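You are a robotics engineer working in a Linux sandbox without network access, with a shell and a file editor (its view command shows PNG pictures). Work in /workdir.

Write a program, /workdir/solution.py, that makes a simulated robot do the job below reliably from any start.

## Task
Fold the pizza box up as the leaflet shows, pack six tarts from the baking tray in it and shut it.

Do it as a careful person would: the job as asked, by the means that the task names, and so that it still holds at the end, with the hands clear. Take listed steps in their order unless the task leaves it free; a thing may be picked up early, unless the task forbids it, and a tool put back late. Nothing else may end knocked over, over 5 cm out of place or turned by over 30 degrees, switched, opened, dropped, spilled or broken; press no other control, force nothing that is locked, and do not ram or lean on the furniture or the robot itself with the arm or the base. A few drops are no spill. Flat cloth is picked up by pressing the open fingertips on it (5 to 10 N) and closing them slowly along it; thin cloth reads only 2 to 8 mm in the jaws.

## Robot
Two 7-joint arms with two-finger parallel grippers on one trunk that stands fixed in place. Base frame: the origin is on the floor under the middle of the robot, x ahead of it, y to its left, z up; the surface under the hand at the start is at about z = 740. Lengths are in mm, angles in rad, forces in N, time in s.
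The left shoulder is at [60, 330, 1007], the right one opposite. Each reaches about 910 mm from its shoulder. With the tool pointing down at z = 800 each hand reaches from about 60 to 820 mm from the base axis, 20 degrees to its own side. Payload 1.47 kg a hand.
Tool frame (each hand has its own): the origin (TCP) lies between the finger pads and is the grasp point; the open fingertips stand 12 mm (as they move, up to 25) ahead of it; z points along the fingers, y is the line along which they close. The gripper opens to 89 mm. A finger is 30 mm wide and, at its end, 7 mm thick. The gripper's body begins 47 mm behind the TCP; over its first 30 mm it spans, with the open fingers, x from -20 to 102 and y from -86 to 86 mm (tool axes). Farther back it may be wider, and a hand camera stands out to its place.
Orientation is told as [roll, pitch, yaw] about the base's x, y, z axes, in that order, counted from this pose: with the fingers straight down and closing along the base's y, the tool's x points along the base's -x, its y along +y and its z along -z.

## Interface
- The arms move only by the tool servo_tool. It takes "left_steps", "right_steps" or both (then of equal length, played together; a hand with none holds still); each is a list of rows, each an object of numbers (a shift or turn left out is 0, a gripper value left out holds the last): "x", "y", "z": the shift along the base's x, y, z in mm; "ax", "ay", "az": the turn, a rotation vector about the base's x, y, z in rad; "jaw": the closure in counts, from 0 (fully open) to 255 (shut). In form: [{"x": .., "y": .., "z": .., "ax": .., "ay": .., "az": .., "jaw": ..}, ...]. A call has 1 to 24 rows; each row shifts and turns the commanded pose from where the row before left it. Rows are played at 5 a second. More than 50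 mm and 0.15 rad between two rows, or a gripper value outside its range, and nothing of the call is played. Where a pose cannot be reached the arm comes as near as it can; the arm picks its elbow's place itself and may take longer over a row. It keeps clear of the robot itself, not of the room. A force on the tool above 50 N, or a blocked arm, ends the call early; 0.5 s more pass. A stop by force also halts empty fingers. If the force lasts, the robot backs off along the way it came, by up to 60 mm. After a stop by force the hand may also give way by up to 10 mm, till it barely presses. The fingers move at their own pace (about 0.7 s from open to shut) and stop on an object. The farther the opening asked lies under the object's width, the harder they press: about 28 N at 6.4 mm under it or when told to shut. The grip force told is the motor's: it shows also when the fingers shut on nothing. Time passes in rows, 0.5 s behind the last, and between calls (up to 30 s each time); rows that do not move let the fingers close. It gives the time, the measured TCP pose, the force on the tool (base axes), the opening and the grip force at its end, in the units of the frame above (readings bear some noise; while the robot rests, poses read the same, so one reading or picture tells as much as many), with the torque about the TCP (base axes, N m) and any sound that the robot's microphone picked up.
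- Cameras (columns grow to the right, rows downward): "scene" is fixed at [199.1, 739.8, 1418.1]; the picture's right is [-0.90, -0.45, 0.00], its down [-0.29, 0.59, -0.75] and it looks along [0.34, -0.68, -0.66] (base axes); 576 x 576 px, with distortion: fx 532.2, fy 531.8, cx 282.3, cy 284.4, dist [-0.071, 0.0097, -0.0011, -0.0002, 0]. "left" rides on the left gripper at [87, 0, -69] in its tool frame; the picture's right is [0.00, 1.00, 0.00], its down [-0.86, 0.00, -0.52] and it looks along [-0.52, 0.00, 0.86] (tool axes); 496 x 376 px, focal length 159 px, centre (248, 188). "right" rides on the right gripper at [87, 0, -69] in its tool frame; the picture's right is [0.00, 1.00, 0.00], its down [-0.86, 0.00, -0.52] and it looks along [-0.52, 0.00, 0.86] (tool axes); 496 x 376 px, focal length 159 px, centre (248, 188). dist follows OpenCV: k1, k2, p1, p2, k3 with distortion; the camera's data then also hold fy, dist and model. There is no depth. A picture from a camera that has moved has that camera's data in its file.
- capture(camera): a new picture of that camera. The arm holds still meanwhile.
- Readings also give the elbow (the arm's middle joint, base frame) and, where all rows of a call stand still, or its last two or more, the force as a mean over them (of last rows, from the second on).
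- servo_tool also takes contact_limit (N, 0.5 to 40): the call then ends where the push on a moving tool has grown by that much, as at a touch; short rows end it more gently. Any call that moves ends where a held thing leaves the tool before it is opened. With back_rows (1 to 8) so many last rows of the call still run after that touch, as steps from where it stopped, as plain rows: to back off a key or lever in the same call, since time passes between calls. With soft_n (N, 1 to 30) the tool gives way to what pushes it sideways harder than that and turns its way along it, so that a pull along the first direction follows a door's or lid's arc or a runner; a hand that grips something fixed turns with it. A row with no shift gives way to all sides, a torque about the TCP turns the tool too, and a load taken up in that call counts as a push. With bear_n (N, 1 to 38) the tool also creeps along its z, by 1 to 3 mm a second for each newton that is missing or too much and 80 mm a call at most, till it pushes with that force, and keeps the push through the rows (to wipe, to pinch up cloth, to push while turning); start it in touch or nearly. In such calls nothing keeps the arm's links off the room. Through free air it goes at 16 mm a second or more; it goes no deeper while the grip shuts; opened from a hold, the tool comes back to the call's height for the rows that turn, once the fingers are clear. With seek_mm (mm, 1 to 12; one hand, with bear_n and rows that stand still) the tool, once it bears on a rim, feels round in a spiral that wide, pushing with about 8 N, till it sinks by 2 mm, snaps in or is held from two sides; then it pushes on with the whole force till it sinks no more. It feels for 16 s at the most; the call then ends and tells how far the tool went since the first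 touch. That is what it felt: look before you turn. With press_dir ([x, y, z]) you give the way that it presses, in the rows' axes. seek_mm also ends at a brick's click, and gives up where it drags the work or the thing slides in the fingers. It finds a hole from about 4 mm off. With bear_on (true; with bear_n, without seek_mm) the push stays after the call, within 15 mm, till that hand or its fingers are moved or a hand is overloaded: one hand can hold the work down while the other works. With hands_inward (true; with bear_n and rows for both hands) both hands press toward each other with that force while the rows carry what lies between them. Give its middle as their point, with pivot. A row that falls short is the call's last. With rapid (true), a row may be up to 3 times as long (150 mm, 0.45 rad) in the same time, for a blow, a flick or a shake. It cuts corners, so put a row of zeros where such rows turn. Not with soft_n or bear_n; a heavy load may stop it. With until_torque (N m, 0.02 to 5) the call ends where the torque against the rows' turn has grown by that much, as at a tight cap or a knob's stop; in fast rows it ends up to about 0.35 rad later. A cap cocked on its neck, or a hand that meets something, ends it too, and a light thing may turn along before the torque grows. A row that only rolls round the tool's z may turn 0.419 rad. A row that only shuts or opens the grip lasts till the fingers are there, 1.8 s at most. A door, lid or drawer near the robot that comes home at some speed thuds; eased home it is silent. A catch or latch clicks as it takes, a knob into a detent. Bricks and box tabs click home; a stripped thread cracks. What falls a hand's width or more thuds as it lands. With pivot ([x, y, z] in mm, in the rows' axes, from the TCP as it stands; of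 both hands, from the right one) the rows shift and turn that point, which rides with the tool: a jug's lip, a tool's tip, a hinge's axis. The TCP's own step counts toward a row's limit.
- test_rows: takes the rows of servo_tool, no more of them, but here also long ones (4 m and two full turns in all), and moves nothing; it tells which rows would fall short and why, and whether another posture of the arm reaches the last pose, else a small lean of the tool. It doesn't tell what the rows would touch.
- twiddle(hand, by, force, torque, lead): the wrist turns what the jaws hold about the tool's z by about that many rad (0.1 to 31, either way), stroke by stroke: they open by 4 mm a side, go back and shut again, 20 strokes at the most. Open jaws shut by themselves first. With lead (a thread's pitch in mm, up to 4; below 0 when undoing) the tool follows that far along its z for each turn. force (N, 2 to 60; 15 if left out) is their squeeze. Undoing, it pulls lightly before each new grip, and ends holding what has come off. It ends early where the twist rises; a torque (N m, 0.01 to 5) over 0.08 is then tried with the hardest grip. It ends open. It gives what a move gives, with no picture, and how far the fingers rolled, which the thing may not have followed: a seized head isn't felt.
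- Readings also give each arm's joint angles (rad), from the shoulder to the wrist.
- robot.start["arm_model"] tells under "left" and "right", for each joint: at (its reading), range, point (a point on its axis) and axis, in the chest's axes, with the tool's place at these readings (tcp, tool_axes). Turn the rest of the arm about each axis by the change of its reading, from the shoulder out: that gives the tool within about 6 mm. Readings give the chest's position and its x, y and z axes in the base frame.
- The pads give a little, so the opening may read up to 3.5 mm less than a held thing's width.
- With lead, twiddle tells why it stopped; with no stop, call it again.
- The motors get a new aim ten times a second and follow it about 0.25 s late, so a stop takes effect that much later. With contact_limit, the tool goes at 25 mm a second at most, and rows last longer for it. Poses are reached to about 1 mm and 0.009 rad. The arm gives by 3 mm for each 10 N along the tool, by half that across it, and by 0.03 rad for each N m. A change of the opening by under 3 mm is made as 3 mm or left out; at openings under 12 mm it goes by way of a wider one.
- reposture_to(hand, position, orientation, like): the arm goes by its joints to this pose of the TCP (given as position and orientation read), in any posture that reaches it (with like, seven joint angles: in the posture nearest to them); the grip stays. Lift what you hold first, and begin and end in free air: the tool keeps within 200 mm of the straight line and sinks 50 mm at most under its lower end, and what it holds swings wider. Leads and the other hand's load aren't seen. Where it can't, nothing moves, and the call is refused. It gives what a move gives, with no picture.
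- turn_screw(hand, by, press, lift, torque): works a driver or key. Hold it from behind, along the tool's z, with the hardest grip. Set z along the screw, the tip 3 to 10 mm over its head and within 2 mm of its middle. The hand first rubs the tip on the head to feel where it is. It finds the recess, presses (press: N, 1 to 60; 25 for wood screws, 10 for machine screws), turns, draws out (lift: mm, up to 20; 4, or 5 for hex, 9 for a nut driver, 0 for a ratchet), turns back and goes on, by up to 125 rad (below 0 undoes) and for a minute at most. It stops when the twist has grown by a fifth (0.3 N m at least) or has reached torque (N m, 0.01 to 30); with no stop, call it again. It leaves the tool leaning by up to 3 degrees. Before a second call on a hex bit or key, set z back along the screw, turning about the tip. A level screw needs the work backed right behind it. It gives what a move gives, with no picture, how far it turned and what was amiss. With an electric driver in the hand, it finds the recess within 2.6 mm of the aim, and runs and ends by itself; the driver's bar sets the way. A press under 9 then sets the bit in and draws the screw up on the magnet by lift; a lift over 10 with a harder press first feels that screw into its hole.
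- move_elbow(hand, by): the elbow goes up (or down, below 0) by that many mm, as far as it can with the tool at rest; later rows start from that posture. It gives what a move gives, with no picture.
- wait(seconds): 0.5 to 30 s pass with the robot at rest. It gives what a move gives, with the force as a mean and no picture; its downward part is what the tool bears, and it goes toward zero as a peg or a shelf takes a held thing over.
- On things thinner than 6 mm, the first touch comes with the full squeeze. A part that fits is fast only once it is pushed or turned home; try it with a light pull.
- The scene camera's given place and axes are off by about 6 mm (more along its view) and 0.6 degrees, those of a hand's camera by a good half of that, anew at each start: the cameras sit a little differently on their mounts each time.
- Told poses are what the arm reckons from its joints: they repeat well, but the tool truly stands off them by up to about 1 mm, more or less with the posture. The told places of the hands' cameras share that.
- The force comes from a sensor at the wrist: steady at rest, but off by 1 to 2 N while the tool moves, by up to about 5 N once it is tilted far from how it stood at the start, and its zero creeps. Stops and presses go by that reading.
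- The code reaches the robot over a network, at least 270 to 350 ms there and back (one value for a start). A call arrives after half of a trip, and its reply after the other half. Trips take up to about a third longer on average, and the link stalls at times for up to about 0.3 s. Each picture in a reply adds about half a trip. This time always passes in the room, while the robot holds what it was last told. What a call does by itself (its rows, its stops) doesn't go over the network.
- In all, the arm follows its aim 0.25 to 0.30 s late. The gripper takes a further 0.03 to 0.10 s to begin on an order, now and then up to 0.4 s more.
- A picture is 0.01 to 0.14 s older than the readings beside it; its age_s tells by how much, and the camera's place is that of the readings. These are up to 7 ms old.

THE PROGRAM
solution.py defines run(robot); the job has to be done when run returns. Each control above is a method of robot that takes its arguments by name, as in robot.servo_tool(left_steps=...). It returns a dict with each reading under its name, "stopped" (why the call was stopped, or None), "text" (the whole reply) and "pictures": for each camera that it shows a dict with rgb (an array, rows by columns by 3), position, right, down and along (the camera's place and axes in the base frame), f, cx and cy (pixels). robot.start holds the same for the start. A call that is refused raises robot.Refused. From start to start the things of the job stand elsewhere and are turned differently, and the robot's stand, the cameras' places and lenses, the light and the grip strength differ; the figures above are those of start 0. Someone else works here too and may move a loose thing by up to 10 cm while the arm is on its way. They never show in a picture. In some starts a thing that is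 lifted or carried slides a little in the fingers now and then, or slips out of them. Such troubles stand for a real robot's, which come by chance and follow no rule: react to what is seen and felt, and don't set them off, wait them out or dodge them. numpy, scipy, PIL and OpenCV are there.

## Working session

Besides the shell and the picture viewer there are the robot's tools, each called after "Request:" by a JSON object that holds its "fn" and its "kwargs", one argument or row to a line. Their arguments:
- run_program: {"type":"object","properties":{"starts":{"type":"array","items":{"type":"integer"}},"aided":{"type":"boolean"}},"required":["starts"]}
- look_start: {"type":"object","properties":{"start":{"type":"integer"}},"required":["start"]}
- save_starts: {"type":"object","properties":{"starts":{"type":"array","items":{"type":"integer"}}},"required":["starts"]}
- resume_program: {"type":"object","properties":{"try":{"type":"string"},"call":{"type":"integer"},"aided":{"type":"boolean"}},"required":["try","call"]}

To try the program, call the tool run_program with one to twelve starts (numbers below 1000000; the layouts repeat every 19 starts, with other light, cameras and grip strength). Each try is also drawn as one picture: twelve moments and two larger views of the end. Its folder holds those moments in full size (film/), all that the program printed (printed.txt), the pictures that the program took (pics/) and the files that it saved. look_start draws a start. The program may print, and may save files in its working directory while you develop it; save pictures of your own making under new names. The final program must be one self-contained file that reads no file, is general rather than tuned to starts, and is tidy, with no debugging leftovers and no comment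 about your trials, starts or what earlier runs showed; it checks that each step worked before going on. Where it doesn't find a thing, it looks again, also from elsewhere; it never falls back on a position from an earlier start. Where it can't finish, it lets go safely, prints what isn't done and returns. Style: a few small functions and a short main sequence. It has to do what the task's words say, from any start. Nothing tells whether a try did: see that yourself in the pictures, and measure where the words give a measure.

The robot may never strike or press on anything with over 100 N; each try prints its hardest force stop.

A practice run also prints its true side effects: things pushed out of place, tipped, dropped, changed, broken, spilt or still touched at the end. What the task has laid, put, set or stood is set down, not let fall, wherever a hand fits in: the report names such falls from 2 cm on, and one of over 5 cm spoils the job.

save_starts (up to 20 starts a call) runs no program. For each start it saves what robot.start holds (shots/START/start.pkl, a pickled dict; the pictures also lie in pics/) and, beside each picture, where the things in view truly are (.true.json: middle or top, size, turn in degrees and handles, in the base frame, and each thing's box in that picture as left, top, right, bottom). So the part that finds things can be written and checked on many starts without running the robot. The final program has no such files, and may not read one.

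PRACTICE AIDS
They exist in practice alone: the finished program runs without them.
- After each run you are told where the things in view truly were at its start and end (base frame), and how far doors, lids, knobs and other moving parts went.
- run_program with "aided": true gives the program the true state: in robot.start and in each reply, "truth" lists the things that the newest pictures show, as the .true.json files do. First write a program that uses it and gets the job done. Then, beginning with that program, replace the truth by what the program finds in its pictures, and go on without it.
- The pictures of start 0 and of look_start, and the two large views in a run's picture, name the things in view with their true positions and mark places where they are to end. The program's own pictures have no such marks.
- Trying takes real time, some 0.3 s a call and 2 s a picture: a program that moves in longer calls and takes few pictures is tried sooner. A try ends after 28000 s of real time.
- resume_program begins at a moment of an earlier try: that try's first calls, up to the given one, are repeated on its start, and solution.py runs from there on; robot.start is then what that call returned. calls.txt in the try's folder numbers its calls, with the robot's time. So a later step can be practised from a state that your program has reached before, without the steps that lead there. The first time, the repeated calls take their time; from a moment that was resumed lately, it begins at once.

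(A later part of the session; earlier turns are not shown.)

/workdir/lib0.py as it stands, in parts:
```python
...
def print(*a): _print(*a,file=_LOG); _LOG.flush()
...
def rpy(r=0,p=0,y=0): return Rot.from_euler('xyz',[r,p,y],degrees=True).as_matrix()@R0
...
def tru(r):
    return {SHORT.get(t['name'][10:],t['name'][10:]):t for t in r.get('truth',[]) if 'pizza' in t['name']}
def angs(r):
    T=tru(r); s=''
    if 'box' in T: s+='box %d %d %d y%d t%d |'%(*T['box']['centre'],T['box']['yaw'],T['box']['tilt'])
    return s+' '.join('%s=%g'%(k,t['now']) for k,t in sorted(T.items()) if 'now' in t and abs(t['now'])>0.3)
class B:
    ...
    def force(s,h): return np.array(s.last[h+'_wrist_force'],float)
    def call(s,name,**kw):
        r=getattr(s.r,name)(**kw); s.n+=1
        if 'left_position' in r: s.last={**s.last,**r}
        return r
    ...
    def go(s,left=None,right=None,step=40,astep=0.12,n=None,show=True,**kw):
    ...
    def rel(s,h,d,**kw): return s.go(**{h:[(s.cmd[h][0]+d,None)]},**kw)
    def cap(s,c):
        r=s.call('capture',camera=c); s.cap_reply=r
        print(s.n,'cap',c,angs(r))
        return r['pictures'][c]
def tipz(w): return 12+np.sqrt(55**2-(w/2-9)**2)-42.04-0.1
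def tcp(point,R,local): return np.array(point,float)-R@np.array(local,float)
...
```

View /workdir/tmp/a.png

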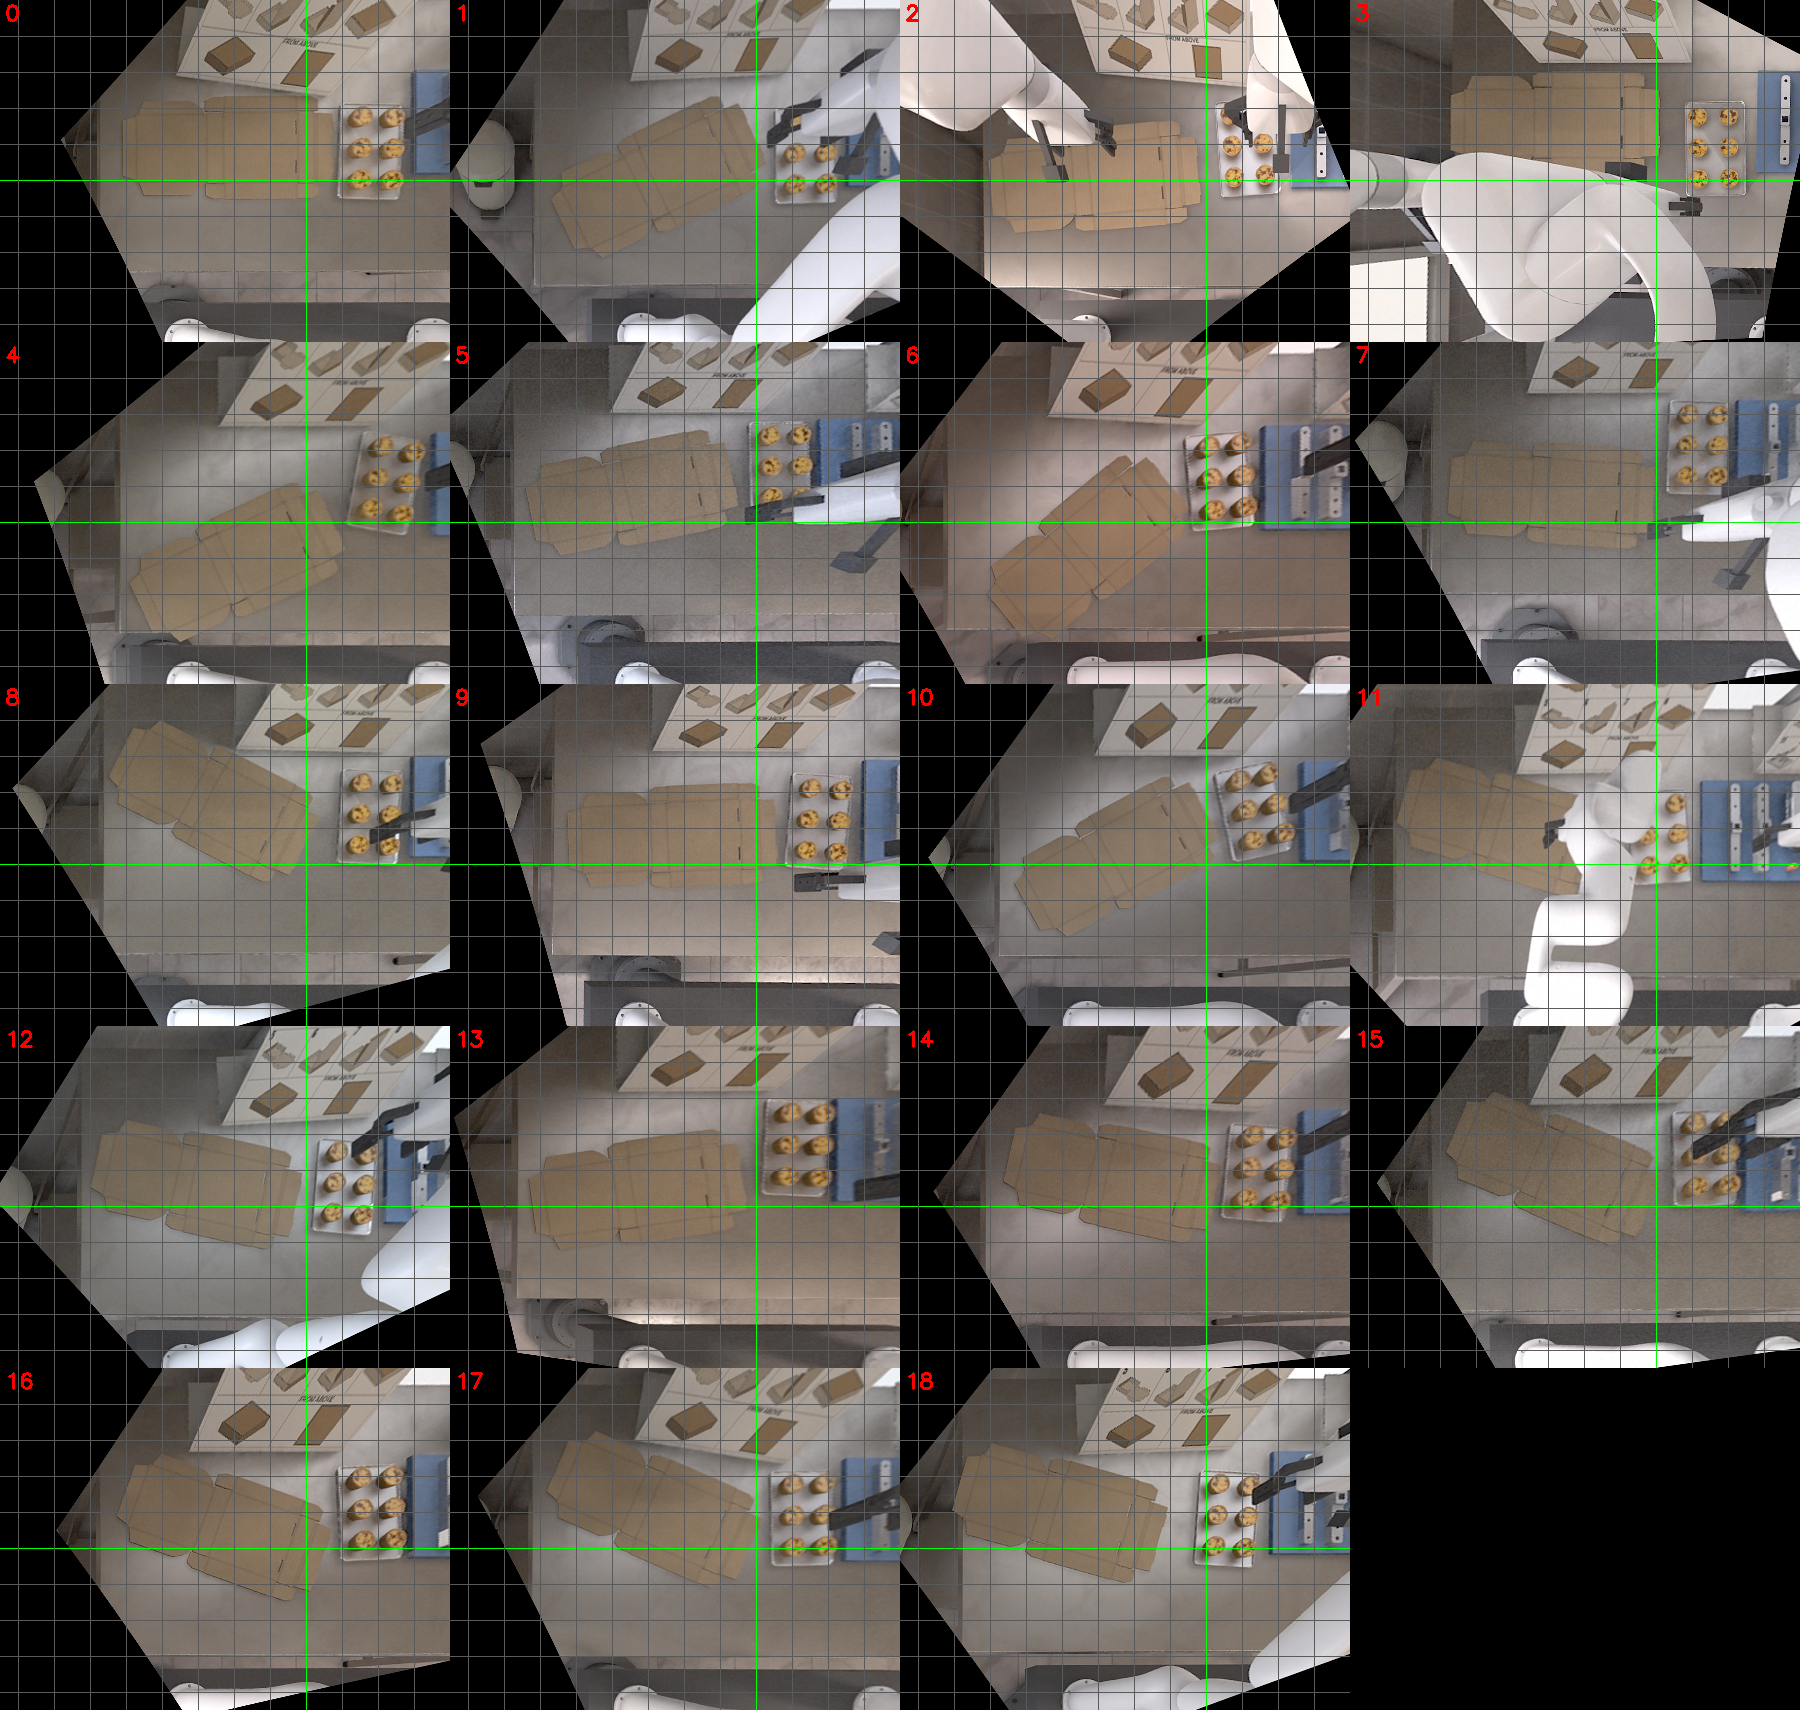

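```bash
cd /workdir; cat > exp/e5.py <<'E'
def run(robot):
    b=B(robot)
    tz=tipz(0); T=np.array([0,0,tz])
    Rh=rpy(45,0,0); H=np.array([0,-6.4,tz])
    b.go(left=[([400,200,900],rpy(0,0,0),255)],right=[([560,-100,950],Rh,255)])
    b.go(right=[(tcp([590,120,760],Rh,H),None)])
    b.go(right=[(tcp([590,120,743],Rh,H),None)],step=8)
    r=b.go(right=[(None,None)],n=6,bear_n=33,bear_on=True,press_dir=[-0.45,-0.25,-1])
    r=b.call('wait',seconds=1); print(b.force('right'),angs(r))
    A=np.array([-15,0,tz]); R=rpy(0,-1,0)
    y=125; xe=tru(r)['box']['centre'][0]-142
    b.go(left=[(tcp([xe-6,y,770],R,A),R)])
    b.go(left=[(tcp([xe-4,y,739],R,A),R)],step=10)
    b.go(left=[(tcp([xe+2,y,739],R,A),R)],step=6)
    b.go(left=[(None,None)],n=4,bear_n=12,press_dir=[1,0,0])
    p0=b.cmd['left'][0].copy()
    path=[(p0+[0,0,3],None)]+[(p0+[45.5*(1-np.cos(t)),0,3+45.5*np.sin(t)],None) for t in np.radians(np.arange(5,41,5))]
    b.go(left=path,n=1,bear_n=12,press_dir=[1,0,0]); print(b.force('right'))
    b.cap('left')
    b.rel('left',[-30,0,0])
    b.rel('left',[-10,0,0])
    b.cap('scene')
E
cat lib0.py exp/e5.py > solution.py
```

```text
(no output)
```

Request:
{"fn": "run_program", "kwargs": {
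  "starts": [0],
  "aided": true
}}

```text
start 0: the program ran to its end; ended at 22 s after 14 calls; force stops 0; side effects: pizza box is still touched; picture: runs/012_start0/film.png
truly, at the start (base frame, mm): pizza box middle [590.0, 131.0, 741.0], turned 0.0 degrees; tart middle [659.0, -205.0, 754.0], turned 14.0 degrees; pizza box inside top [590.0, 132.0, 743.0], turned 0.0 degrees; tart middle [661.0, -122.0, 754.0], turned -43.0 degrees; tart middle [493.0, -118.0, 754.0], turned 89.0 degrees; tart middle [577.0, -120.0, 754.0], turned -157.0 degrees; tart middle [491.0, -201.0, 754.0], turned 146.0 degrees; tart middle [575.0, -203.0, 754.0], turned -100.0 degrees; pizza box left side middle [471.0, 130.0, 741.0], turned to 0.0 degrees (shut 90.0, open 0.0); baking tray middle [576.0, -162.0, 744.0], turned 89.0 degrees; pizza box left front ear middle [472.0, 3.0, 741.0], turned to -0.0 degrees (shut 90.0, open 0.0); pizza box left back ear middle [471.0, 254.0, 741.0], turned to 0.0 degrees (shut 90.0, open 0.0); rinse arm middle [655.0, -360.0, 762.0], turned 0.0 degrees; wash nozzle middle [545.0, -515.0, 764.0], turned -90.0 degrees; wash arm middle [655.0, -435.0, 764.0], turned 0.0 degrees; pizza box front wall middle [591.0, 6.0, 741.0], turned to -0.0 degrees (shut 90.0, open 0.0)
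truly, at the end (base frame, mm): pizza box middle [590.0, 130.0, 741.0], turned 0.0 degrees; tart middle [659.0, -205.0, 754.0], turned 14.0 degrees; pizza box inside top [590.0, 132.0, 743.0], turned 0.0 degrees; tart middle [661.0, -122.0, 754.0], turned -43.0 degrees; tart middle [493.0, -118.0, 754.0], turned 89.0 degrees; tart middle [577.0, -120.0, 754.0], turned -157.0 degrees; tart middle [575.0, -203.0, 754.0], turned -100.0 degrees; pizza box left side middle [471.0, 130.0, 741.0], turned to 0.0 degrees (shut 90.0, open 0.0); pizza box front wall middle [590.0, 6.0, 741.0], turned to 0.0 degrees (shut 90.0, open 0.0); pizza box right side middle [709.0, 131.0, 741.0], turned to 0.0 degrees (shut 90.0, open 0.0); pizza box wall top middle [591.0, -20.0, 742.0], turned to -0.0 degrees (shut 90.0, open 0.0); pizza box left front ear middle [471.0, 3.0, 742.0], turned to 0.0 degrees (shut 90.0, open 0.0); pizza box left back ear middle [470.0, 254.0, 742.0], turned to 0.1 degrees (shut 90.0, open 0.0); pizza box back wall middle [589.0, 255.0, 741.0], turned to 0.0 degrees (shut 90.0, open 0.0); pizza box inner wall middle [591.0, -45.0, 742.0], turned to -0.0 degrees (shut 90.0, open 0.0); pizza box right front ear middle [709.0, 4.0, 742.0], turned to 0.0 degrees (shut 90.0, open 0.0)
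truly, parts that move: pizza box left side turns from 90 (shut) to 0 (open) degrees: 0 at the start, 0 to 0 on the way, 0 at the end; pizza box left front ear turns from 90 (shut) to 0 (open) degrees: -0 at the start, -0 to -0 on the way, 0 at the end; pizza box left back ear turns from 90 (shut) to 0 (open) degrees: 0 at the start, 0 to 0.1 on the way, 0.1 at the end; pizza box front wall turns from 90 (shut) to 0 (open) degrees: -0 at the start, -0 to -0 on the way, 0 at the end; pizza box inner wall turns from 90 (shut) to 0 (open) degrees: 0 at the start, 0 to 0 on the way, -0 at the end; pizza box wall top turns from 90 (shut) to 0 (open) degrees: 0 at the start, 0 to 0 on the way, -0 at the end; pizza box left lid wing turns from 90 (shut) to 0 (open) degrees: 0 at the start, 0 to 0 on the way, 0 at the end; pizza box right side turns from 90 (shut) to 0 (open) degrees: 0 at the start, 0 to 0 on the way, 0 at the end
```

```bash
cd /workdir; ./lg
```

```text
/workdir/runs/012_start0
1 l [400.1 200.2 900.4] e [0.1 0.2 0.4] F [0.  0.  0.1] w 0.0   box 590 131 741 y0 t0 |
1 r [ 559.5 -100.1  950.4] e [-0.5 -0.1  0.4] F [-0.2 -0.5  0.7] w 0.0   box 590 131 741 y0 t0 |
2 r [590.8 106.9 782.1] e [ 0.8 -0.6  0.5] F [ 0.  -0.3  0.6] w 0.0   box 590 131 741 y0 t0 |
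3 r [590.2 107.  764.7] e [ 0.2 -0.5  0.1] F [0.  0.  1.2] w 0.0   box 590 131 741 y0 t0 |
4 r [589.2 106.1 764.3] e [0. 0. 0.] F [ 8.3  6.  28.4] w 0.0   box 590 131 741 y0 t0 |
[ 6.9  4.4 31.8] box 590 131 741 y0 t0 |
6 l [426.1 124.9 793.7] e [-0.5 -0.1 -0.2] F [-0.1  0.  -0.1] w 0.0   box 590 131 741 y0 t0 |
7 l [428.3 125.1 764.4] e [-0.3  0.1  1.5] F [0.9 0.1 1.8] w 0.0   box 590 131 741 y0 t0 |
8 l [433.1 125.2 764.2] e [-1.5  0.2  1.3] F [-1.6  0.7  3.9] w 0.0   box 590 131 741 y0 t0 |
9 l [433.6 125.1 764. ] e [0. 0. 0.] F [-11.7   0.9   9.2] w 0.0   box 590 130 741 y0 t0 |
10 l [459.3 124.8 795.3] e [0. 0. 0.] F [ 0.1  0.1 -0.1] w 0.0   box 590 130 741 y0 t0 |
[ 6.9  4.  31.8]
11 cap left box 590 130 741 y0 t0 |
12 l [429.9 125.  795. ] e [ 0.6  0.2 -0.3] F [-0.1  0.2 -0.1] w 0.0   box 590 130 741 y0 t0 |
13 l [419.3 125.1 795.3] e [0.  0.3 0. ] F [0.1 0.2 0. ] w 0.0   box 590 130 741 y0 t0 |
14 cap scene box 590 130 741 y0 t0 |
```

```bash
cd /workdir; cat > exp/e5.py <<'E'
def run(robot):
    b=B(robot); r=robot.start
    tz=tipz(0)
    A=np.array([-15,0,tz]); R=rpy(0,0,0)
    y=125; xe=tru(r)['box']['centre'][0]-142
    b.go(left=[(tcp([xe-4,y,760],R,A),R)])
    b.go(left=[(tcp([xe-4,y,739.5],R,A),R)],step=10)
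    b.go(left=[(tcp([xe+8,y,741],R,A),R)],step=4)
    def P(th,ov=8,dz=4):
        t=np.radians(th); return (tcp([xe+ov+45.5*(1-np.cos(t)),y,740+dz+45.5*np.sin(t)],R,A),None)
    b.go(left=[P(t) for t in (0,3,6,9,12,15,18)],n=1)
    for t in range(24,70,6):
        b.go(left=[P(t-3),P(t)],n=1)
        if b.force('left')[0]>-2: break
    b.rel('left',[-30,0,0],n=4)
    b.cap('left')
    b.cap('scene')
E
cat lib0.py exp/e5.py > solution.py
```

```text
(no output)
```

Request:
{"fn": "resume_program", "kwargs": {
  "try": "012_start0",
  "call": 6,
  "aided": true
}}

```text
start 0: the program ran to its end; ended at 22 s after 8 calls; force stops 0; side effects: pizza box is still touched; picture: runs/013_start0/film.png
truly, at the start (base frame, mm): pizza box middle [590.0, 131.0, 741.0], turned 0.0 degrees; tart middle [659.0, -205.0, 754.0], turned 14.0 degrees; pizza box inside top [590.0, 132.0, 743.0], turned 0.0 degrees; tart middle [661.0, -122.0, 754.0], turned -43.0 degrees; tart middle [493.0, -118.0, 754.0], turned 89.0 degrees; tart middle [577.0, -120.0, 754.0], turned -157.0 degrees; tart middle [491.0, -201.0, 754.0], turned 146.0 degrees; tart middle [575.0, -203.0, 754.0], turned -100.0 degrees; pizza box left side middle [471.0, 130.0, 741.0], turned to 0.0 degrees (shut 90.0, open 0.0); baking tray middle [576.0, -162.0, 744.0], turned 89.0 degrees; pizza box left front ear middle [472.0, 3.0, 741.0], turned to -0.0 degrees (shut 90.0, open 0.0); pizza box left back ear middle [471.0, 254.0, 741.0], turned to 0.0 degrees (shut 90.0, open 0.0); rinse arm middle [655.0, -360.0, 762.0], turned 0.0 degrees; wash nozzle middle [545.0, -515.0, 764.0], turned -90.0 degrees; wash arm middle [655.0, -435.0, 764.0], turned 0.0 degrees; pizza box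 front wall middle [591.0, 6.0, 741.0], turned to -0.0 degrees (shut 90.0, open 0.0)
truly, at the end (base frame, mm): pizza box middle [590.0, 130.0, 741.0], turned 0.0 degrees; tart middle [659.0, -205.0, 754.0], turned 14.0 degrees; pizza box inside top [590.0, 132.0, 743.0], turned 0.0 degrees; tart middle [661.0, -122.0, 754.0], turned -43.0 degrees; tart middle [493.0, -118.0, 754.0], turned 89.0 degrees; tart middle [577.0, -120.0, 754.0], turned -157.0 degrees; tart middle [575.0, -203.0, 754.0], turned -100.0 degrees; pizza box left side middle [471.0, 130.0, 741.0], turned to 0.0 degrees (shut 90.0, open 0.0); pizza box front wall middle [590.0, 6.0, 741.0], turned to 0.0 degrees (shut 90.0, open 0.0); pizza box right side middle [709.0, 131.0, 741.0], turned to 0.0 degrees (shut 90.0, open 0.0); pizza box wall top middle [591.0, -20.0, 742.0], turned to -0.0 degrees (shut 90.0, open 0.0); pizza box left front ear middle [471.0, 3.0, 742.0], turned to 0.0 degrees (shut 90.0, open 0.0); pizza box left back ear middle [470.0, 254.0, 742.0], turned to 0.1 degrees (shut 90.0, open 0.0); pizza box back wall middle [589.0, 255.0, 741.0], turned to 0.0 degrees (shut 90.0, open 0.0); pizza box inner wall middle [591.0, -45.0, 742.0], turned to -0.0 degrees (shut 90.0, open 0.0); pizza box right front ear middle [709.0, 4.0, 742.0], turned to 0.0 degrees (shut 90.0, open 0.0)
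truly, parts that move: pizza box left side turns from 90 (shut) to 0 (open) degrees: 0 at the start, 0 to 0 on the way, 0 at the end; pizza box left front ear turns from 90 (shut) to 0 (open) degrees: -0 at the start, -0 to -0 on the way, 0 at the end; pizza box left back ear turns from 90 (shut) to 0 (open) degrees: 0 at the start, 0 to 0.1 on the way, 0.1 at the end; pizza box front wall turns from 90 (shut) to 0 (open) degrees: -0 at the start, -0 to -0 on the way, 0 at the end; pizza box inner wall turns from 90 (shut) to 0 (open) degrees: 0 at the start, 0 to 0 on the way, -0 at the end; pizza box wall top turns from 90 (shut) to 0 (open) degrees: 0 at the start, 0 to 0 on the way, -0 at the end; pizza box left lid wing turns from 90 (shut) to 0 (open) degrees: 0 at the start, 0 to 0 on the way, 0 at the end; pizza box right side turns from 90 (shut) to 0 (open) degrees: 0 at the start, 0 to 0 on the way, 0 at the end
```

```bash
cd /workdir; ./lg
```

```text
/workdir/runs/013_start0
1 l [429.1 125.3 785. ] e [0.1 0.3 0.9] F [-0.1  0.  -0.1] w 0.0   box 590 131 741 y0 t0 |
2 l [429.2 125.2 764.4] e [0.2 0.2 0.8] F [ 0.2 -0.1  0.4] w 0.0   box 590 131 741 y0 t0 |
3 l [433.9 125.2 764.5] e [-7.1  0.2 -0.6] F [-13.6   1.6   5.8] w 0.0   box 590 130 741 y0 t0 |
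4 l [443.6 125.3 782.6] e [0.4 0.3 0.4] F [0.3 0.  0. ] w 0.0   box 590 130 741 y0 t0 |
5 l [445.2 125.1 788. ] e [0.3 0.1 1.4] F [0.  0.2 0.1] w 0.0   box 590 130 741 y0 t0 |
6 l [414.6 125.  787.4] e [-0.3  0.   0.8] F [0.2 0.  0.2] w 0.0   box 590 130 741 y0 t0 |
7 cap left box 590 130 741 y0 t0 |
8 cap scene box 590 130 741 y0 t0 |
```

```bash
cd /workdir; cat > exp/e5.py <<'E'
def run(robot):
    b=B(robot); r=robot.start
    tz=tipz(0)
    A=np.array([-15,0,tz]); R=rpy(0,0,0)
    y=125; xe=tru(r)['box']['centre'][0]-142
    for pitch,ov in ((0,8),(0,12),(-2,8)):
        R=rpy(0,pitch,0)
        b.go(left=[(tcp([xe-4,y,760],R,A),R)])
        b.go(left=[(tcp([xe-4,y,739.5],R,A),R)],step=10)
        b.go(left=[(tcp([xe+ov,y,741],R,A),R)],step=4)
        def P(th,dz=3):
            t=np.radians(th); return (tcp([xe+ov+45.5*(1-np.cos(t)),y,740+dz+45.5*np.sin(t)],R,A),None)
        for t in list(range(0,30,3))+list(range(30,70,6)):
            r=b.go(left=[P(t)],n=1)
            if b.force('left')[0]>-2: break
        b.rel('left',[-30,0,0],n=4)
        if tru(b.last)['LS']['now']>10: break
    b.cap('left')
    b.cap('scene')
E
cat lib0.py exp/e5.py > solution.py
```

```text
(no output)
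```

Request:
{"fn": "resume_program", "kwargs": {
  "try": "012_start0",
  "call": 6,
  "aided": true
}}

```text
start 0: the program ran to its end; ended at 46 s after 31 calls; force stops 0; side effects: pizza box is still touched; picture: runs/014_start0/film.png
truly, at the start (base frame, mm): pizza box middle [590.0, 131.0, 741.0], turned 0.0 degrees; tart middle [659.0, -205.0, 754.0], turned 14.0 degrees; pizza box inside top [590.0, 132.0, 743.0], turned 0.0 degrees; tart middle [661.0, -122.0, 754.0], turned -43.0 degrees; tart middle [493.0, -118.0, 754.0], turned 89.0 degrees; tart middle [577.0, -120.0, 754.0], turned -157.0 degrees; tart middle [491.0, -201.0, 754.0], turned 146.0 degrees; tart middle [575.0, -203.0, 754.0], turned -100.0 degrees; pizza box left side middle [471.0, 130.0, 741.0], turned to 0.0 degrees (shut 90.0, open 0.0); baking tray middle [576.0, -162.0, 744.0], turned 89.0 degrees; pizza box left front ear middle [472.0, 3.0, 741.0], turned to -0.0 degrees (shut 90.0, open 0.0); pizza box left back ear middle [471.0, 254.0, 741.0], turned to 0.0 degrees (shut 90.0, open 0.0); rinse arm middle [655.0, -360.0, 762.0], turned 0.0 degrees; wash nozzle middle [545.0, -515.0, 764.0], turned -90.0 degrees; wash arm middle [655.0, -435.0, 764.0], turned 0.0 degrees; pizza box front wall middle [591.0, 6.0, 741.0], turned to -0.0 degrees (shut 90.0, open 0.0)
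truly, at the end (base frame, mm): pizza box middle [591.0, 130.0, 741.0], turned 0.0 degrees; tart middle [659.0, -205.0, 754.0], turned 14.0 degrees; pizza box inside top [591.0, 132.0, 743.0], turned 0.0 degrees; tart middle [661.0, -122.0, 754.0], turned -43.0 degrees; tart middle [493.0, -118.0, 754.0], turned 89.0 degrees; tart middle [577.0, -120.0, 754.0], turned -157.0 degrees; tart middle [575.0, -203.0, 754.0], turned -100.0 degrees; pizza box left side middle [474.0, 130.0, 752.0], turned to 28.3 degrees (shut 90.0, open 0.0); pizza box front wall middle [591.0, 6.0, 741.0], turned to 0.0 degrees (shut 90.0, open 0.0); pizza box right side middle [710.0, 130.0, 741.0], turned to 0.0 degrees (shut 90.0, open 0.0); pizza box wall top middle [591.0, -20.0, 742.0], turned to -0.0 degrees (shut 90.0, open 0.0); pizza box left front ear middle [475.0, 3.0, 752.0], turned to 0.0 degrees (shut 90.0, open 0.0); pizza box left back ear middle [474.0, 253.0, 752.0], turned to 0.1 degrees (shut 90.0, open 0.0); pizza box back wall middle [590.0, 254.0, 741.0], turned to 0.1 degrees (shut 90.0, open 0.0); pizza box inner wall middle [591.0, -46.0, 742.0], turned to -0.0 degrees (shut 90.0, open 0.0); pizza box right front ear middle [710.0, 4.0, 742.0], turned to 0.0 degrees (shut 90.0, open 0.0)
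truly, parts that move: pizza box left side turns from 90 (shut) to 0 (open) degrees: 0 at the start, 0 to 58.2 on the way, 28.3 at the end; pizza box left front ear turns from 90 (shut) to 0 (open) degrees: -0 at the start, -0 to 0.1 on the way, 0 at the end; pizza box left back ear turns from 90 (shut) to 0 (open) degrees: 0 at the start, 0 to 0.1 on the way, 0.1 at the end; pizza box front wall turns from 90 (shut) to 0 (open) degrees: -0 at the start, -0 to -0 on the way, 0 at the end; pizza box right side turns from 90 (shut) to 0 (open) degrees: 0 at the start, 0 to 0 on the way, 0 at the end; pizza box wall top turns from 90 (shut) to 0 (open) degrees: -0 at the start, -0 to -0 on the way, -0 at the end; pizza box back wall turns from 90 (shut) to 0 (open) degrees: 0 at the start, 0 to 0.1 on the way, 0.1 at the end; pizza box inner wall turns from 90 (shut) to 0 (open) degrees: -0 at the start, -0 to -0 on the way, -0 at the end
```

```bash
cd /workdir; ./lg
```

```text
/workdir/runs/014_start0
1 l [429.1 125.3 785. ] e [0.1 0.3 0.9] F [-0.1  0.  -0.1] w 0.0   box 590 131 741 y0 t0 |
2 l [429.2 125.2 764.4] e [0.2 0.2 0.8] F [0.2 0.1 0.3] w 0.0   box 590 131 741 y0 t0 |
3 l [433.9 125.2 764.5] e [-7.1  0.2 -0.6] F [-13.6   1.6   5.8] w 0.0   box 590 130 741 y0 t0 |
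4 l [433.9 125.2 764.6] e [-7.1  0.2 -2.5] F [-10.8  -1.3   0. ] w 0.0   box 590 130 741 y0 t0 |
5 l [434.1 125.2 766.4] e [-7.   0.2 -3.1] F [-10.3   0.2  -1.1] w 0.0   box 590 130 741 y0 t0 |LS=2.5
6 l [434.3 125.  768.5] e [-6.9  0.  -3.4] F [-10.1  -0.2  -1.7] w 0.0   box 590 130 741 y0 t0 |LS=5.3
7 l [434.5 125.2 770.5] e [-7.1  0.2 -3.7] F [-9.7  0.1 -2.4] w 0.0   box 590 130 741 y0 t0 |LS=7.8
8 l [434.9 125.3 772.9] e [-7.1  0.3 -3.7] F [-9.6 -0.1 -3.1] w 0.0   box 590 130 741 y0 t0 |LS=10.9
9 l [442.6 125.2 779.9] e [0.  0.2 1. ] F [-0.3  0.2 -0.4] w 0.0   box 590 130 741 y0 t0 |
10 l [412.6 125.  779.8] e [0.  0.  0.9] F [0.  0.  0.1] w 0.0   box 590 130 741 y0 t0 |
11 l [429.1 125.4 784.9] e [0.1 0.4 0.8] F [ 0.3 -0.1  0. ] w 0.0   box 590 130 741 y0 t0 |
12 l [429.2 124.9 764.5] e [ 0.2 -0.1  0.9] F [0.  0.1 0.4] w 0.0   box 590 130 741 y0 t0 |
13 l [433.9 125.4 764.5] e [-11.1   0.4  -0.6] F [-18.7   0.8   7.7] w 0.0   box 590 130 741 y0 t0 |
14 l [434.  125.4 764.6] e [-11.    0.4  -2.5] F [-17.   -0.1   3.4] w 0.0   box 590 130 741 y0 t0 |
15 l [434.3 125.4 765.2] e [-10.8   0.4  -4.3] F [-15.1  -0.8  -0.3] w 0.0   box 590 130 741 y0 t0 |LS=0.7
16 l [434.3 125.4 767.6] e [-10.9   0.4  -4.3] F [-14.8  -1.2  -0.8] w 0.0   box 590 130 741 y0 t0 |LS=3.7
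17 l [434.5 125.2 769.4] e [-11.1   0.2  -4.8] F [-15.4  -0.6  -1.8] w 0.0   box 590 130 741 y0 t0 |LS=6.2
18 l [435.  125.4 771.7] e [-11.    0.4  -4.9] F [-14.9  -0.2  -1.8] w 0.0   box 590 130 741 y0 t0 |LS=8.8
19 l [435.6 125.3 773.9] e [-11.    0.3  -5. ] F [-15.8  -0.7  -2.3] w 0.0   box 590 130 741 y0 t0 |LS=11.9
20 l [436.1 125.3 775.9] e [-11.1   0.3  -5.3] F [-15.9  -0.6  -2.7] w 0.0   box 590 130 741 y0 t0 |LS=14.6
21 l [436.6 125.3 778. ] e [-11.4   0.3  -5.4] F [-16.1  -0.5  -2. ] w 0.0   box 590 130 741 y0 t0 |LS=17.5
22 l [437.8 125.4 781.2] e [-11.1   0.4  -4.4] F [-15.9  -0.4  -0.8] w 0.0   box 590 130 741 y0 t0 |LS=21.3
23 l [438.7 125.2 783.5] e [-11.3   0.2  -4.3] F [-16.5  -0.2   0.3] w 0.0   box 590 130 741 y0 t0 |LS=24.5
24 l [440.5 125.5 786.9] e [-10.6   0.5  -3. ] F [-16.8   0.6   2.2] w 0.0   box 591 130 741 y0 t0 |LS=29.6
25 l [444.5 125.4 793.2] e [-9.2  0.4 -0.7] F [-16.3   0.8   5.5] w 0.0   box 591 130 741 y0 t0 |LS=39.2
26 l [449.9 125.3 798.8] e [-6.8  0.3  1.2] F [-14.4   2.3   8. ] w 0.0   box 591 130 741 y0 t0 |LS=49.5
27 l [455.2 125.4 803. ] e [-4.9  0.4  2.1] F [-10.7   2.1   7.1] w 0.0   box 591 130 741 y0 t0 |LS=58.2
28 l [464.7 125.8 805.5] e [0.9 0.8 1.6] F [ 0.4  0.2 -0.7] w 0.0   box 591 130 741 y0 t0 |LS=28.3
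29 l [434.  125.4 804.4] e [0.2 0.4 0.5] F [0.2 0.1 0.4] w 0.0   box 591 130 741 y0 t0 |LS=28.3
30 cap left box 591 130 741 y0 t0 |LS=28.3
31 cap scene box 591 130 741 y0 t0 |LS=28.3
```

```bash
cd /workdir; cat > exp/e6.py <<'E'
def run(robot):
    b=B(robot); r=robot.start
    tz=tipz(0)
    A=np.array([-15,0,tz]); R=rpy(0,0,0)
    y=125; xh=tru(r)['box']['centre'][0]-96.5
    def P(th,r=38):
        t=np.radians(th); return (tcp([xh-r*np.cos(t)-1.3*np.sin(t),y,741.3+r*np.sin(t)-1.3*np.cos(t)],R,A),R)
    def Q(x,z): return (tcp([xh+x,y,740+z],R,A),R)
    b.go(left=[Q(-55,40),Q(-55,8)],show=False)
    b.go(left=[Q(-40,8),Q(-30,18),Q(-20,24)],n=2)
    b.go(left=[Q(-45,15)],n=6)
    for x,z in ((-8,30),(3,32),(12,32),(20,30),(26,25),(30,18)):
        b.go(left=[Q(x-10,z),Q(x,z)],n=3)
        b.go(left=[Q(x-15,z+4),Q(-40,25)],n=4)
    r=b.call('wait',seconds=10); print(angs(r))
    r=b.call('wait',seconds=30); print(angs(r))
    r=b.call('wait',seconds=30); print(angs(r))
    b.cap('left')
E
cat lib0.py exp/e6.py > solution.py
```

```text
(no output)
```

Request:
{"fn": "resume_program", "kwargs": {
  "try": "014_start0",
  "call": 37,
  "aided": true
}}

```text
start 0: the program ran to its end; ended at 152 s after 19 calls; force stops 0; side effects: pizza box is still touched; picture: runs/015_start0/film.png
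truly, at the start (base frame, mm): pizza box middle [590.0, 131.0, 741.0], turned 0.0 degrees; tart middle [659.0, -205.0, 754.0], turned 14.0 degrees; pizza box inside top [590.0, 132.0, 743.0], turned 0.0 degrees; tart middle [661.0, -122.0, 754.0], turned -43.0 degrees; tart middle [493.0, -118.0, 754.0], turned 89.0 degrees; tart middle [577.0, -120.0, 754.0], turned -157.0 degrees; tart middle [491.0, -201.0, 754.0], turned 146.0 degrees; tart middle [575.0, -203.0, 754.0], turned -100.0 degrees; pizza box left side middle [471.0, 130.0, 741.0], turned to 0.0 degrees (shut 90.0, open 0.0); baking tray middle [576.0, -162.0, 744.0], turned 89.0 degrees; pizza box left front ear middle [472.0, 3.0, 741.0], turned to -0.0 degrees (shut 90.0, open 0.0); pizza box left back ear middle [471.0, 254.0, 741.0], turned to 0.0 degrees (shut 90.0, open 0.0); rinse arm middle [655.0, -360.0, 762.0], turned 0.0 degrees; wash nozzle middle [545.0, -515.0, 764.0], turned -90.0 degrees; wash arm middle [655.0, -435.0, 764.0], turned 0.0 degrees; pizza box front wall middle [591.0, 6.0, 741.0], turned to -0.0 degrees (shut 90.0, open 0.0)
truly, at the end (base frame, mm): pizza box middle [591.0, 129.0, 741.0], turned 0.0 degrees; tart middle [659.0, -205.0, 754.0], turned 14.0 degrees; pizza box inside top [591.0, 131.0, 743.0], turned 0.0 degrees; tart middle [661.0, -122.0, 754.0], turned -43.0 degrees; tart middle [493.0, -118.0, 754.0], turned 89.0 degrees; tart middle [577.0, -120.0, 754.0], turned -157.0 degrees; tart middle [575.0, -203.0, 754.0], turned -100.0 degrees; pizza box left side middle [489.0, 129.0, 764.0], turned to 76.9 degrees (shut 90.0, open 0.0); pizza box front wall middle [591.0, 5.0, 742.0], turned to 0.0 degrees (shut 90.0, open 0.0); pizza box wall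 top middle [591.0, -21.0, 742.0], turned to -0.0 degrees (shut 90.0, open 0.0); pizza box right side middle [710.0, 129.0, 742.0], turned to 0.1 degrees (shut 90.0, open 0.0); pizza box left front ear middle [487.0, 3.0, 763.0], turned to -3.4 degrees (shut 90.0, open 0.0); pizza box left back ear middle [488.0, 253.0, 763.0], turned to -3.3 degrees (shut 90.0, open 0.0); pizza box back wall middle [591.0, 254.0, 742.0], turned to 0.6 degrees (shut 90.0, open 0.0); pizza box inner wall middle [591.0, -46.0, 742.0], turned to -0.0 degrees (shut 90.0, open 0.0); pizza box right front ear middle [710.0, 2.0, 742.0], turned to -0.0 degrees (shut 90.0, open 0.0)
truly, parts that move: pizza box left side turns from 90 (shut) to 0 (open) degrees: 0 at the start, 0 to 141.3 on the way, 76.9 at the end; pizza box left front ear turns from 90 (shut) to 0 (open) degrees: -0 at the start, -12.7 to 0.1 on the way, -3.4 at the end; pizza box left back ear turns from 90 (shut) to 0 (open) degrees: 0 at the start, -12.7 to 0.1 on the way, -3.3 at the end; pizza box front wall turns from 90 (shut) to 0 (open) degrees: -0 at the start, -0 to -0 on the way, 0 at the end; pizza box right side turns from 90 (shut) to 0 (open) degrees: 0 at the start, 0 to 0.1 on the way, 0.1 at the end; pizza box wall top turns from 90 (shut) to 0 (open) degrees: -0 at the start, -0 to -0 on the way, -0 at the end; pizza box back wall turns from 90 (shut) to 0 (open) degrees: 0 at the start, 0 to 0.6 on the way, 0.6 at the end; pizza box inner wall turns from 90 (shut) to 0 (open) degrees: -0 at the start, -0 to -0 on the way, -0 at the end
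```

```bash
cd /workdir; ./lg
```

```text
/workdir/runs/015_start0
2 l [455.9 124.5 788.9] e [-3.6 -0.5  0.8] F [-7.7  1.   4.7] w 0.0   box 591 130 741 y0 t0 |LS=60.5
3 l [434.8 124.4 779.3] e [ 0.3 -0.6  0.2] F [0.6 0.3 0. ] w 0.0   box 590 130 741 y0 t0 |LS=29.8
4 l [469.1 124.4 794.1] e [-2.4 -0.6 -0. ] F [-5.1  0.7  3.1] w 0.0   box 590 130 741 y0 t0 |LS=78.7
5 l [439.1 124.5 789.7] e [-0.4 -0.5  0.6] F [0.3 0.3 0. ] w 0.0   box 590 130 741 y0 t0 |LS=38.2
6 l [479.1 124.5 796.5] e [-3.4 -0.5  0.4] F [-6.2  0.5  3.4] w 0.0   box 590 130 741 y0 t0 |LS=92.7
7 l [439.2 124.8 789.3] e [-0.3 -0.2  0.2] F [0.2 0.3 0.1] w 0.0   box 590 130 741 y0 t0 |LS=46
8 l [487.9 124.7 794.9] e [-3.6 -0.3 -1.2] F [-6.2  1.   0.7] w 0.0   box 590 130 741 y0 t0 |LS=109
9 l [438.7 125.3 788.4] e [-0.8  0.3 -0.7] F [0.3 0.3 0.1] w 0.0   box 590 130 741 y0 t0 |LS=54.6
10 l [496.1 124.3 793.1] e [-3.4 -0.7 -1. ] F [-5.4 -0.2  0.5] w 0.0   box 590 130 741 y0 t0 |LS=124
11 l [438.7 125.  789.2] e [-0.8  0.   0.1] F [ 0.1  0.2 -0.1] w 0.0   box 590 130 741 y0 t0 |LS=63.2
12 l [500.  124.5 787.6] e [-5.5 -0.5 -1.5] F [-9.4  0.6  2.8] w 0.0   box 590 130 741 y0 t0 |LB=-1.9 LF=-1.9 LS=135.6
13 l [438.3 124.9 788.9] e [-1.2 -0.1 -0.2] F [0.2 0.2 0.2] w 0.0   box 590 130 741 y0 t0 |LB=-1.1 LF=-1.1 LS=70.8
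14 l [498.3 123.5 781.1] e [-11.2  -1.5  -1. ] F [-19.6   1.1   8.2] w 0.0   box 592 129 741 y0 t0 |BW=0.6 LB=-12.7 LF=-12.7 LS=141.3
15 l [438.9 125.5 789.2] e [-0.6  0.5  0.1] F [0.2 0.5 0. ] w 0.0   box 592 129 741 y0 t0 |BW=0.6 LB=-3.4 LF=-3.4 LS=77
box 591 129 741 y0 t0 |BW=0.6 LB=-3.4 LF=-3.4 LS=77
box 591 129 741 y0 t0 |BW=0.6 LB=-3.4 LF=-3.4 LS=76.9
box 591 129 741 y0 t0 |BW=0.6 LB=-3.3 LF=-3.4 LS=76.9
19 cap left box 591 129 741 y0 t0 |BW=0.6 LB=-3.3 LF=-3.4 LS=76.9
```

```bash
cd /workdir; cat > exp/e6.py <<'E'
def run(robot):
    b=B(robot); r=robot.start
    tz=tipz(0)
    A=np.array([-15,0,tz]); R=rpy(0,0,0)
    y=125; xh=tru(r)['box']['centre'][0]-96.5
    def Q(x,z): return (tcp([xh+x,y,740+z],R,A),R)
    x,z=20,30
    for k in range(3):
        b.go(left=[Q(x-10,z),Q(x,z)],n=3)
        b.go(left=[Q(x-15,z+4),Q(-40,25)],n=4)
    for k in range(3):
        b.go(left=[Q(x-10,z),Q(x,z)],n=3)
        r=b.call('wait',seconds=(5,30,30)[k]); print(angs(r),b.force('left'))
        b.go(left=[Q(x-15,z+4),Q(-40,25)],n=4)
    for x in (-15,-10,-5,0,5,10,15):
        b.go(left=[Q(x,30)],n=2)
    for x in (10,5,0,-5,-10,-15,-20):
        b.go(left=[Q(x,30)],n=2)
E
cat lib0.py exp/e6.py > solution.py
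```

```text
(no output)
```

Request:
{"fn": "resume_program", "kwargs": {
  "try": "015_start0",
  "call": 48,
  "aided": true
}}

```text
start 0: the program ran to its end; ended at 181 s after 29 calls; force stops 0; side effects: pizza box is still touched; picture: runs/016_start0/film.png
truly, at the start (base frame, mm): pizza box middle [590.0, 131.0, 741.0], turned 0.0 degrees; tart middle [659.0, -205.0, 754.0], turned 14.0 degrees; pizza box inside top [590.0, 132.0, 743.0], turned 0.0 degrees; tart middle [661.0, -122.0, 754.0], turned -43.0 degrees; tart middle [493.0, -118.0, 754.0], turned 89.0 degrees; tart middle [577.0, -120.0, 754.0], turned -157.0 degrees; tart middle [491.0, -201.0, 754.0], turned 146.0 degrees; tart middle [575.0, -203.0, 754.0], turned -100.0 degrees; pizza box left side middle [471.0, 130.0, 741.0], turned to 0.0 degrees (shut 90.0, open 0.0); baking tray middle [576.0, -162.0, 744.0], turned 89.0 degrees; pizza box left front ear middle [472.0, 3.0, 741.0], turned to -0.0 degrees (shut 90.0, open 0.0); pizza box left back ear middle [471.0, 254.0, 741.0], turned to 0.0 degrees (shut 90.0, open 0.0); rinse arm middle [655.0, -360.0, 762.0], turned 0.0 degrees; wash nozzle middle [545.0, -515.0, 764.0], turned -90.0 degrees; wash arm middle [655.0, -435.0, 764.0], turned 0.0 degrees; pizza box front wall middle [591.0, 6.0, 741.0], turned to -0.0 degrees (shut 90.0, open 0.0)
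truly, at the end (base frame, mm): pizza box middle [590.0, 130.0, 741.0], turned 0.0 degrees; tart middle [659.0, -205.0, 754.0], turned 14.0 degrees; pizza box inside top [590.0, 131.0, 743.0], turned 0.0 degrees; tart middle [661.0, -122.0, 754.0], turned -43.0 degrees; tart middle [493.0, -118.0, 754.0], turned 89.0 degrees; tart middle [577.0, -120.0, 754.0], turned -157.0 degrees; tart middle [491.0, -201.0, 754.0], turned 146.0 degrees; tart middle [575.0, -203.0, 754.0], turned -100.0 degrees; pizza box left side middle [487.0, 130.0, 763.0], turned to 73.3 degrees (shut 90.0, open 0.0); pizza box front wall middle [590.0, 5.0, 742.0], turned to 0.0 degrees (shut 90.0, open 0.0); pizza box wall top middle [590.0, -20.0, 742.0], turned to -0.0 degrees (shut 90.0, open 0.0); pizza box right side middle [709.0, 130.0, 742.0], turned to 0.1 degrees (shut 90.0, open 0.0); pizza box left front ear middle [487.0, 3.0, 763.0], turned to 0.0 degrees (shut 90.0, open 0.0); pizza box left back ear middle [487.0, 253.0, 763.0], turned to 0.1 degrees (shut 90.0, open 0.0); pizza box back wall middle [590.0, 254.0, 741.0], turned to 0.1 degrees (shut 90.0, open 0.0); pizza box inner wall middle [590.0, -46.0, 742.0], turned to -0.0 degrees (shut 90.0, open 0.0)
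truly, parts that move: pizza box left side turns from 90 (shut) to 0 (open) degrees: 0 at the start, 0 to 124.6 on the way, 73.3 at the end; pizza box left front ear turns from 90 (shut) to 0 (open) degrees: -0 at the start, -0 to -0 on the way, 0 at the end; pizza box left back ear turns from 90 (shut) to 0 (open) degrees: 0 at the start, 0 to 0.1 on the way, 0.1 at the end; pizza box front wall turns from 90 (shut) to 0 (open) degrees: -0 at the start, -0 to -0 on the way, 0 at the end; pizza box right side turns from 90 (shut) to 0 (open) degrees: 0 at the start, 0 to 0.1 on the way, 0.1 at the end; pizza box wall top turns from 90 (shut) to 0 (open) degrees: -0 at the start, -0 to -0 on the way, -0 at the end; pizza box back wall turns from 90 (shut) to 0 (open) degrees: 0.1 at the start, 0.1 to 0.1 on the way, 0.1 at the end; pizza box inner wall turns from 90 (shut) to 0 (open) degrees: -0 at the start, -0 to -0 on the way, -0 at the end
```

```bash
cd /workdir; ./lg
```

```text
/workdir/runs/016_start0
1 l [495.2 124.8 792.7] e [-3.3 -0.2 -1.4] F [-5.7 -0.2  0.5] w 0.0   box 590 130 741 y0 t0 |LS=123.4
2 l [439.  125.1 789.8] e [0.5 0.1 0.7] F [0.3 0.3 0.3] w 0.0   box 590 130 741 y0 t0 |LS=66.4
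3 l [496.1 124.5 793.2] e [-2.4 -0.5 -0.9] F [-5.3  0.   0.6] w 0.0   box 590 130 741 y0 t0 |LS=124.4
4 l [438.6 124.8 789.6] e [ 0.1 -0.2  0.5] F [0.3 0.4 0. ] w 0.0   box 590 130 741 y0 t0 |LS=68.7
5 l [496.1 125.1 793.2] e [-2.4  0.1 -0.9] F [-5.1 -0.1  0.5] w 0.0   box 590 130 741 y0 t0 |LS=124.6
6 l [438.4 125.  790.6] e [-0.1  0.   1.5] F [0.3 0.2 0.2] w 0.0   box 590 130 741 y0 t0 |LS=70.1
7 l [496.6 124.9 793.9] e [-1.9 -0.1 -0.2] F [-4.6  0.2  0.6] w 0.0   box 590 130 741 y0 t0 |LS=124.4
box 590 130 741 y0 t0 |LS=124.4 [-4.4  0.1  0.6]
9 l [438.4 124.1 790. ] e [-0.1 -0.9  0.9] F [0.5 0.2 0.2] w 0.0   box 590 130 741 y0 t0 |LS=73.2
10 l [496.6 125.  794.3] e [-1.9  0.   0.2] F [-4.9  0.1  0.4] w 0.0   box 590 130 741 y0 t0 |LS=124.1
box 590 130 741 y0 t0 |LS=124.1 [-4.5  0.1  0.5]
12 l [438.6 124.9 791. ] e [ 0.1 -0.1  1.9] F [0.1 0.1 0.3] w 0.0   box 590 130 741 y0 t0 |LS=73.3
13 l [496.7 124.8 794.9] e [-1.8 -0.2  0.8] F [-4.7  0.6  0.6] w 0.0   box 590 130 741 y0 t0 |LS=123.8
box 590 130 741 y0 t0 |LS=123.8 [-4.5  0.3  0.3]
15 l [438.5 124.9 791.3] e [ 0.  -0.1  2.2] F [ 0.4  0.2 -0.3] w 0.0   box 590 130 741 y0 t0 |LS=73.3
16 l [463.7 125.1 795.6] e [0.2 0.1 1.5] F [0.3 0.  0. ] w 0.0   box 590 130 741 y0 t0 |LS=73.3
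17 l [468.9 124.6 796.1] e [ 0.4 -0.4  2. ] F [-1.   0.1  0.4] w 0.0   box 590 130 741 y0 t0 |LS=79.2
18 l [473.6 124.9 795.9] e [ 0.1 -0.1  1.8] F [-1.4 -0.2  0.4] w 0.0   box 590 130 741 y0 t0 |LS=85.4
19 l [478.  124.6 795.7] e [-0.5 -0.4  1.6] F [-2.4  0.5  1.3] w 0.0   box 590 130 741 y0 t0 |LS=92
20 l [483.  124.8 795.7] e [-0.5 -0.2  1.6] F [-2.5  0.   0.3] w 0.0   box 590 130 741 y0 t0 |LS=100.3
21 l [486.5 124.9 794.9] e [-2.  -0.1  0.8] F [-3.5 -0.6  0.1] w 0.0   box 590 130 741 y0 t0 |LS=107.7
22 l [491.  124.7 794.8] e [-2.5 -0.3  0.7] F [-4.3  0.7  0. ] w 0.0   box 590 130 741 y0 t0 |LS=115.3
23 l [488.2 124.6 796.1] e [-0.3 -0.4  2. ] F [-2.1  0.4  0.8] w 0.0   box 590 130 741 y0 t0 |LS=109.9
24 l [483.  124.9 796.1] e [-0.5 -0.1  2. ] F [-1.7 -0.2  1.4] w 0.0   box 590 130 741 y0 t0 |LS=101
25 l [478.  125.  795.8] e [-0.5  0.   1.7] F [-1.7  0.3  0. ] w 0.0   box 590 130 741 y0 t0 |LS=91.8
26 l [473.9 124.6 795.6] e [ 0.4 -0.4  1.5] F [-0.3  0.3 -0.3] w 0.0   box 590 130 741 y0 t0 |LS=85.9
27 l [468.5 125.2 796.3] e [0.  0.2 2.2] F [-0.1  0.2 -0.1] w 0.0   box 590 130 741 y0 t0 |LS=79.1
28 l [464.  124.6 795.9] e [ 0.5 -0.4  1.8] F [ 0.1  0.1 -0.2] w 0.0   box 590 130 741 y0 t0 |LS=73.3
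29 l [458.1 124.9 796.3] e [-0.4 -0.1  2.2] F [ 0.1  0.2 -0.1] w 0.0   box 590 130 741 y0 t0 |LS=73.3
```

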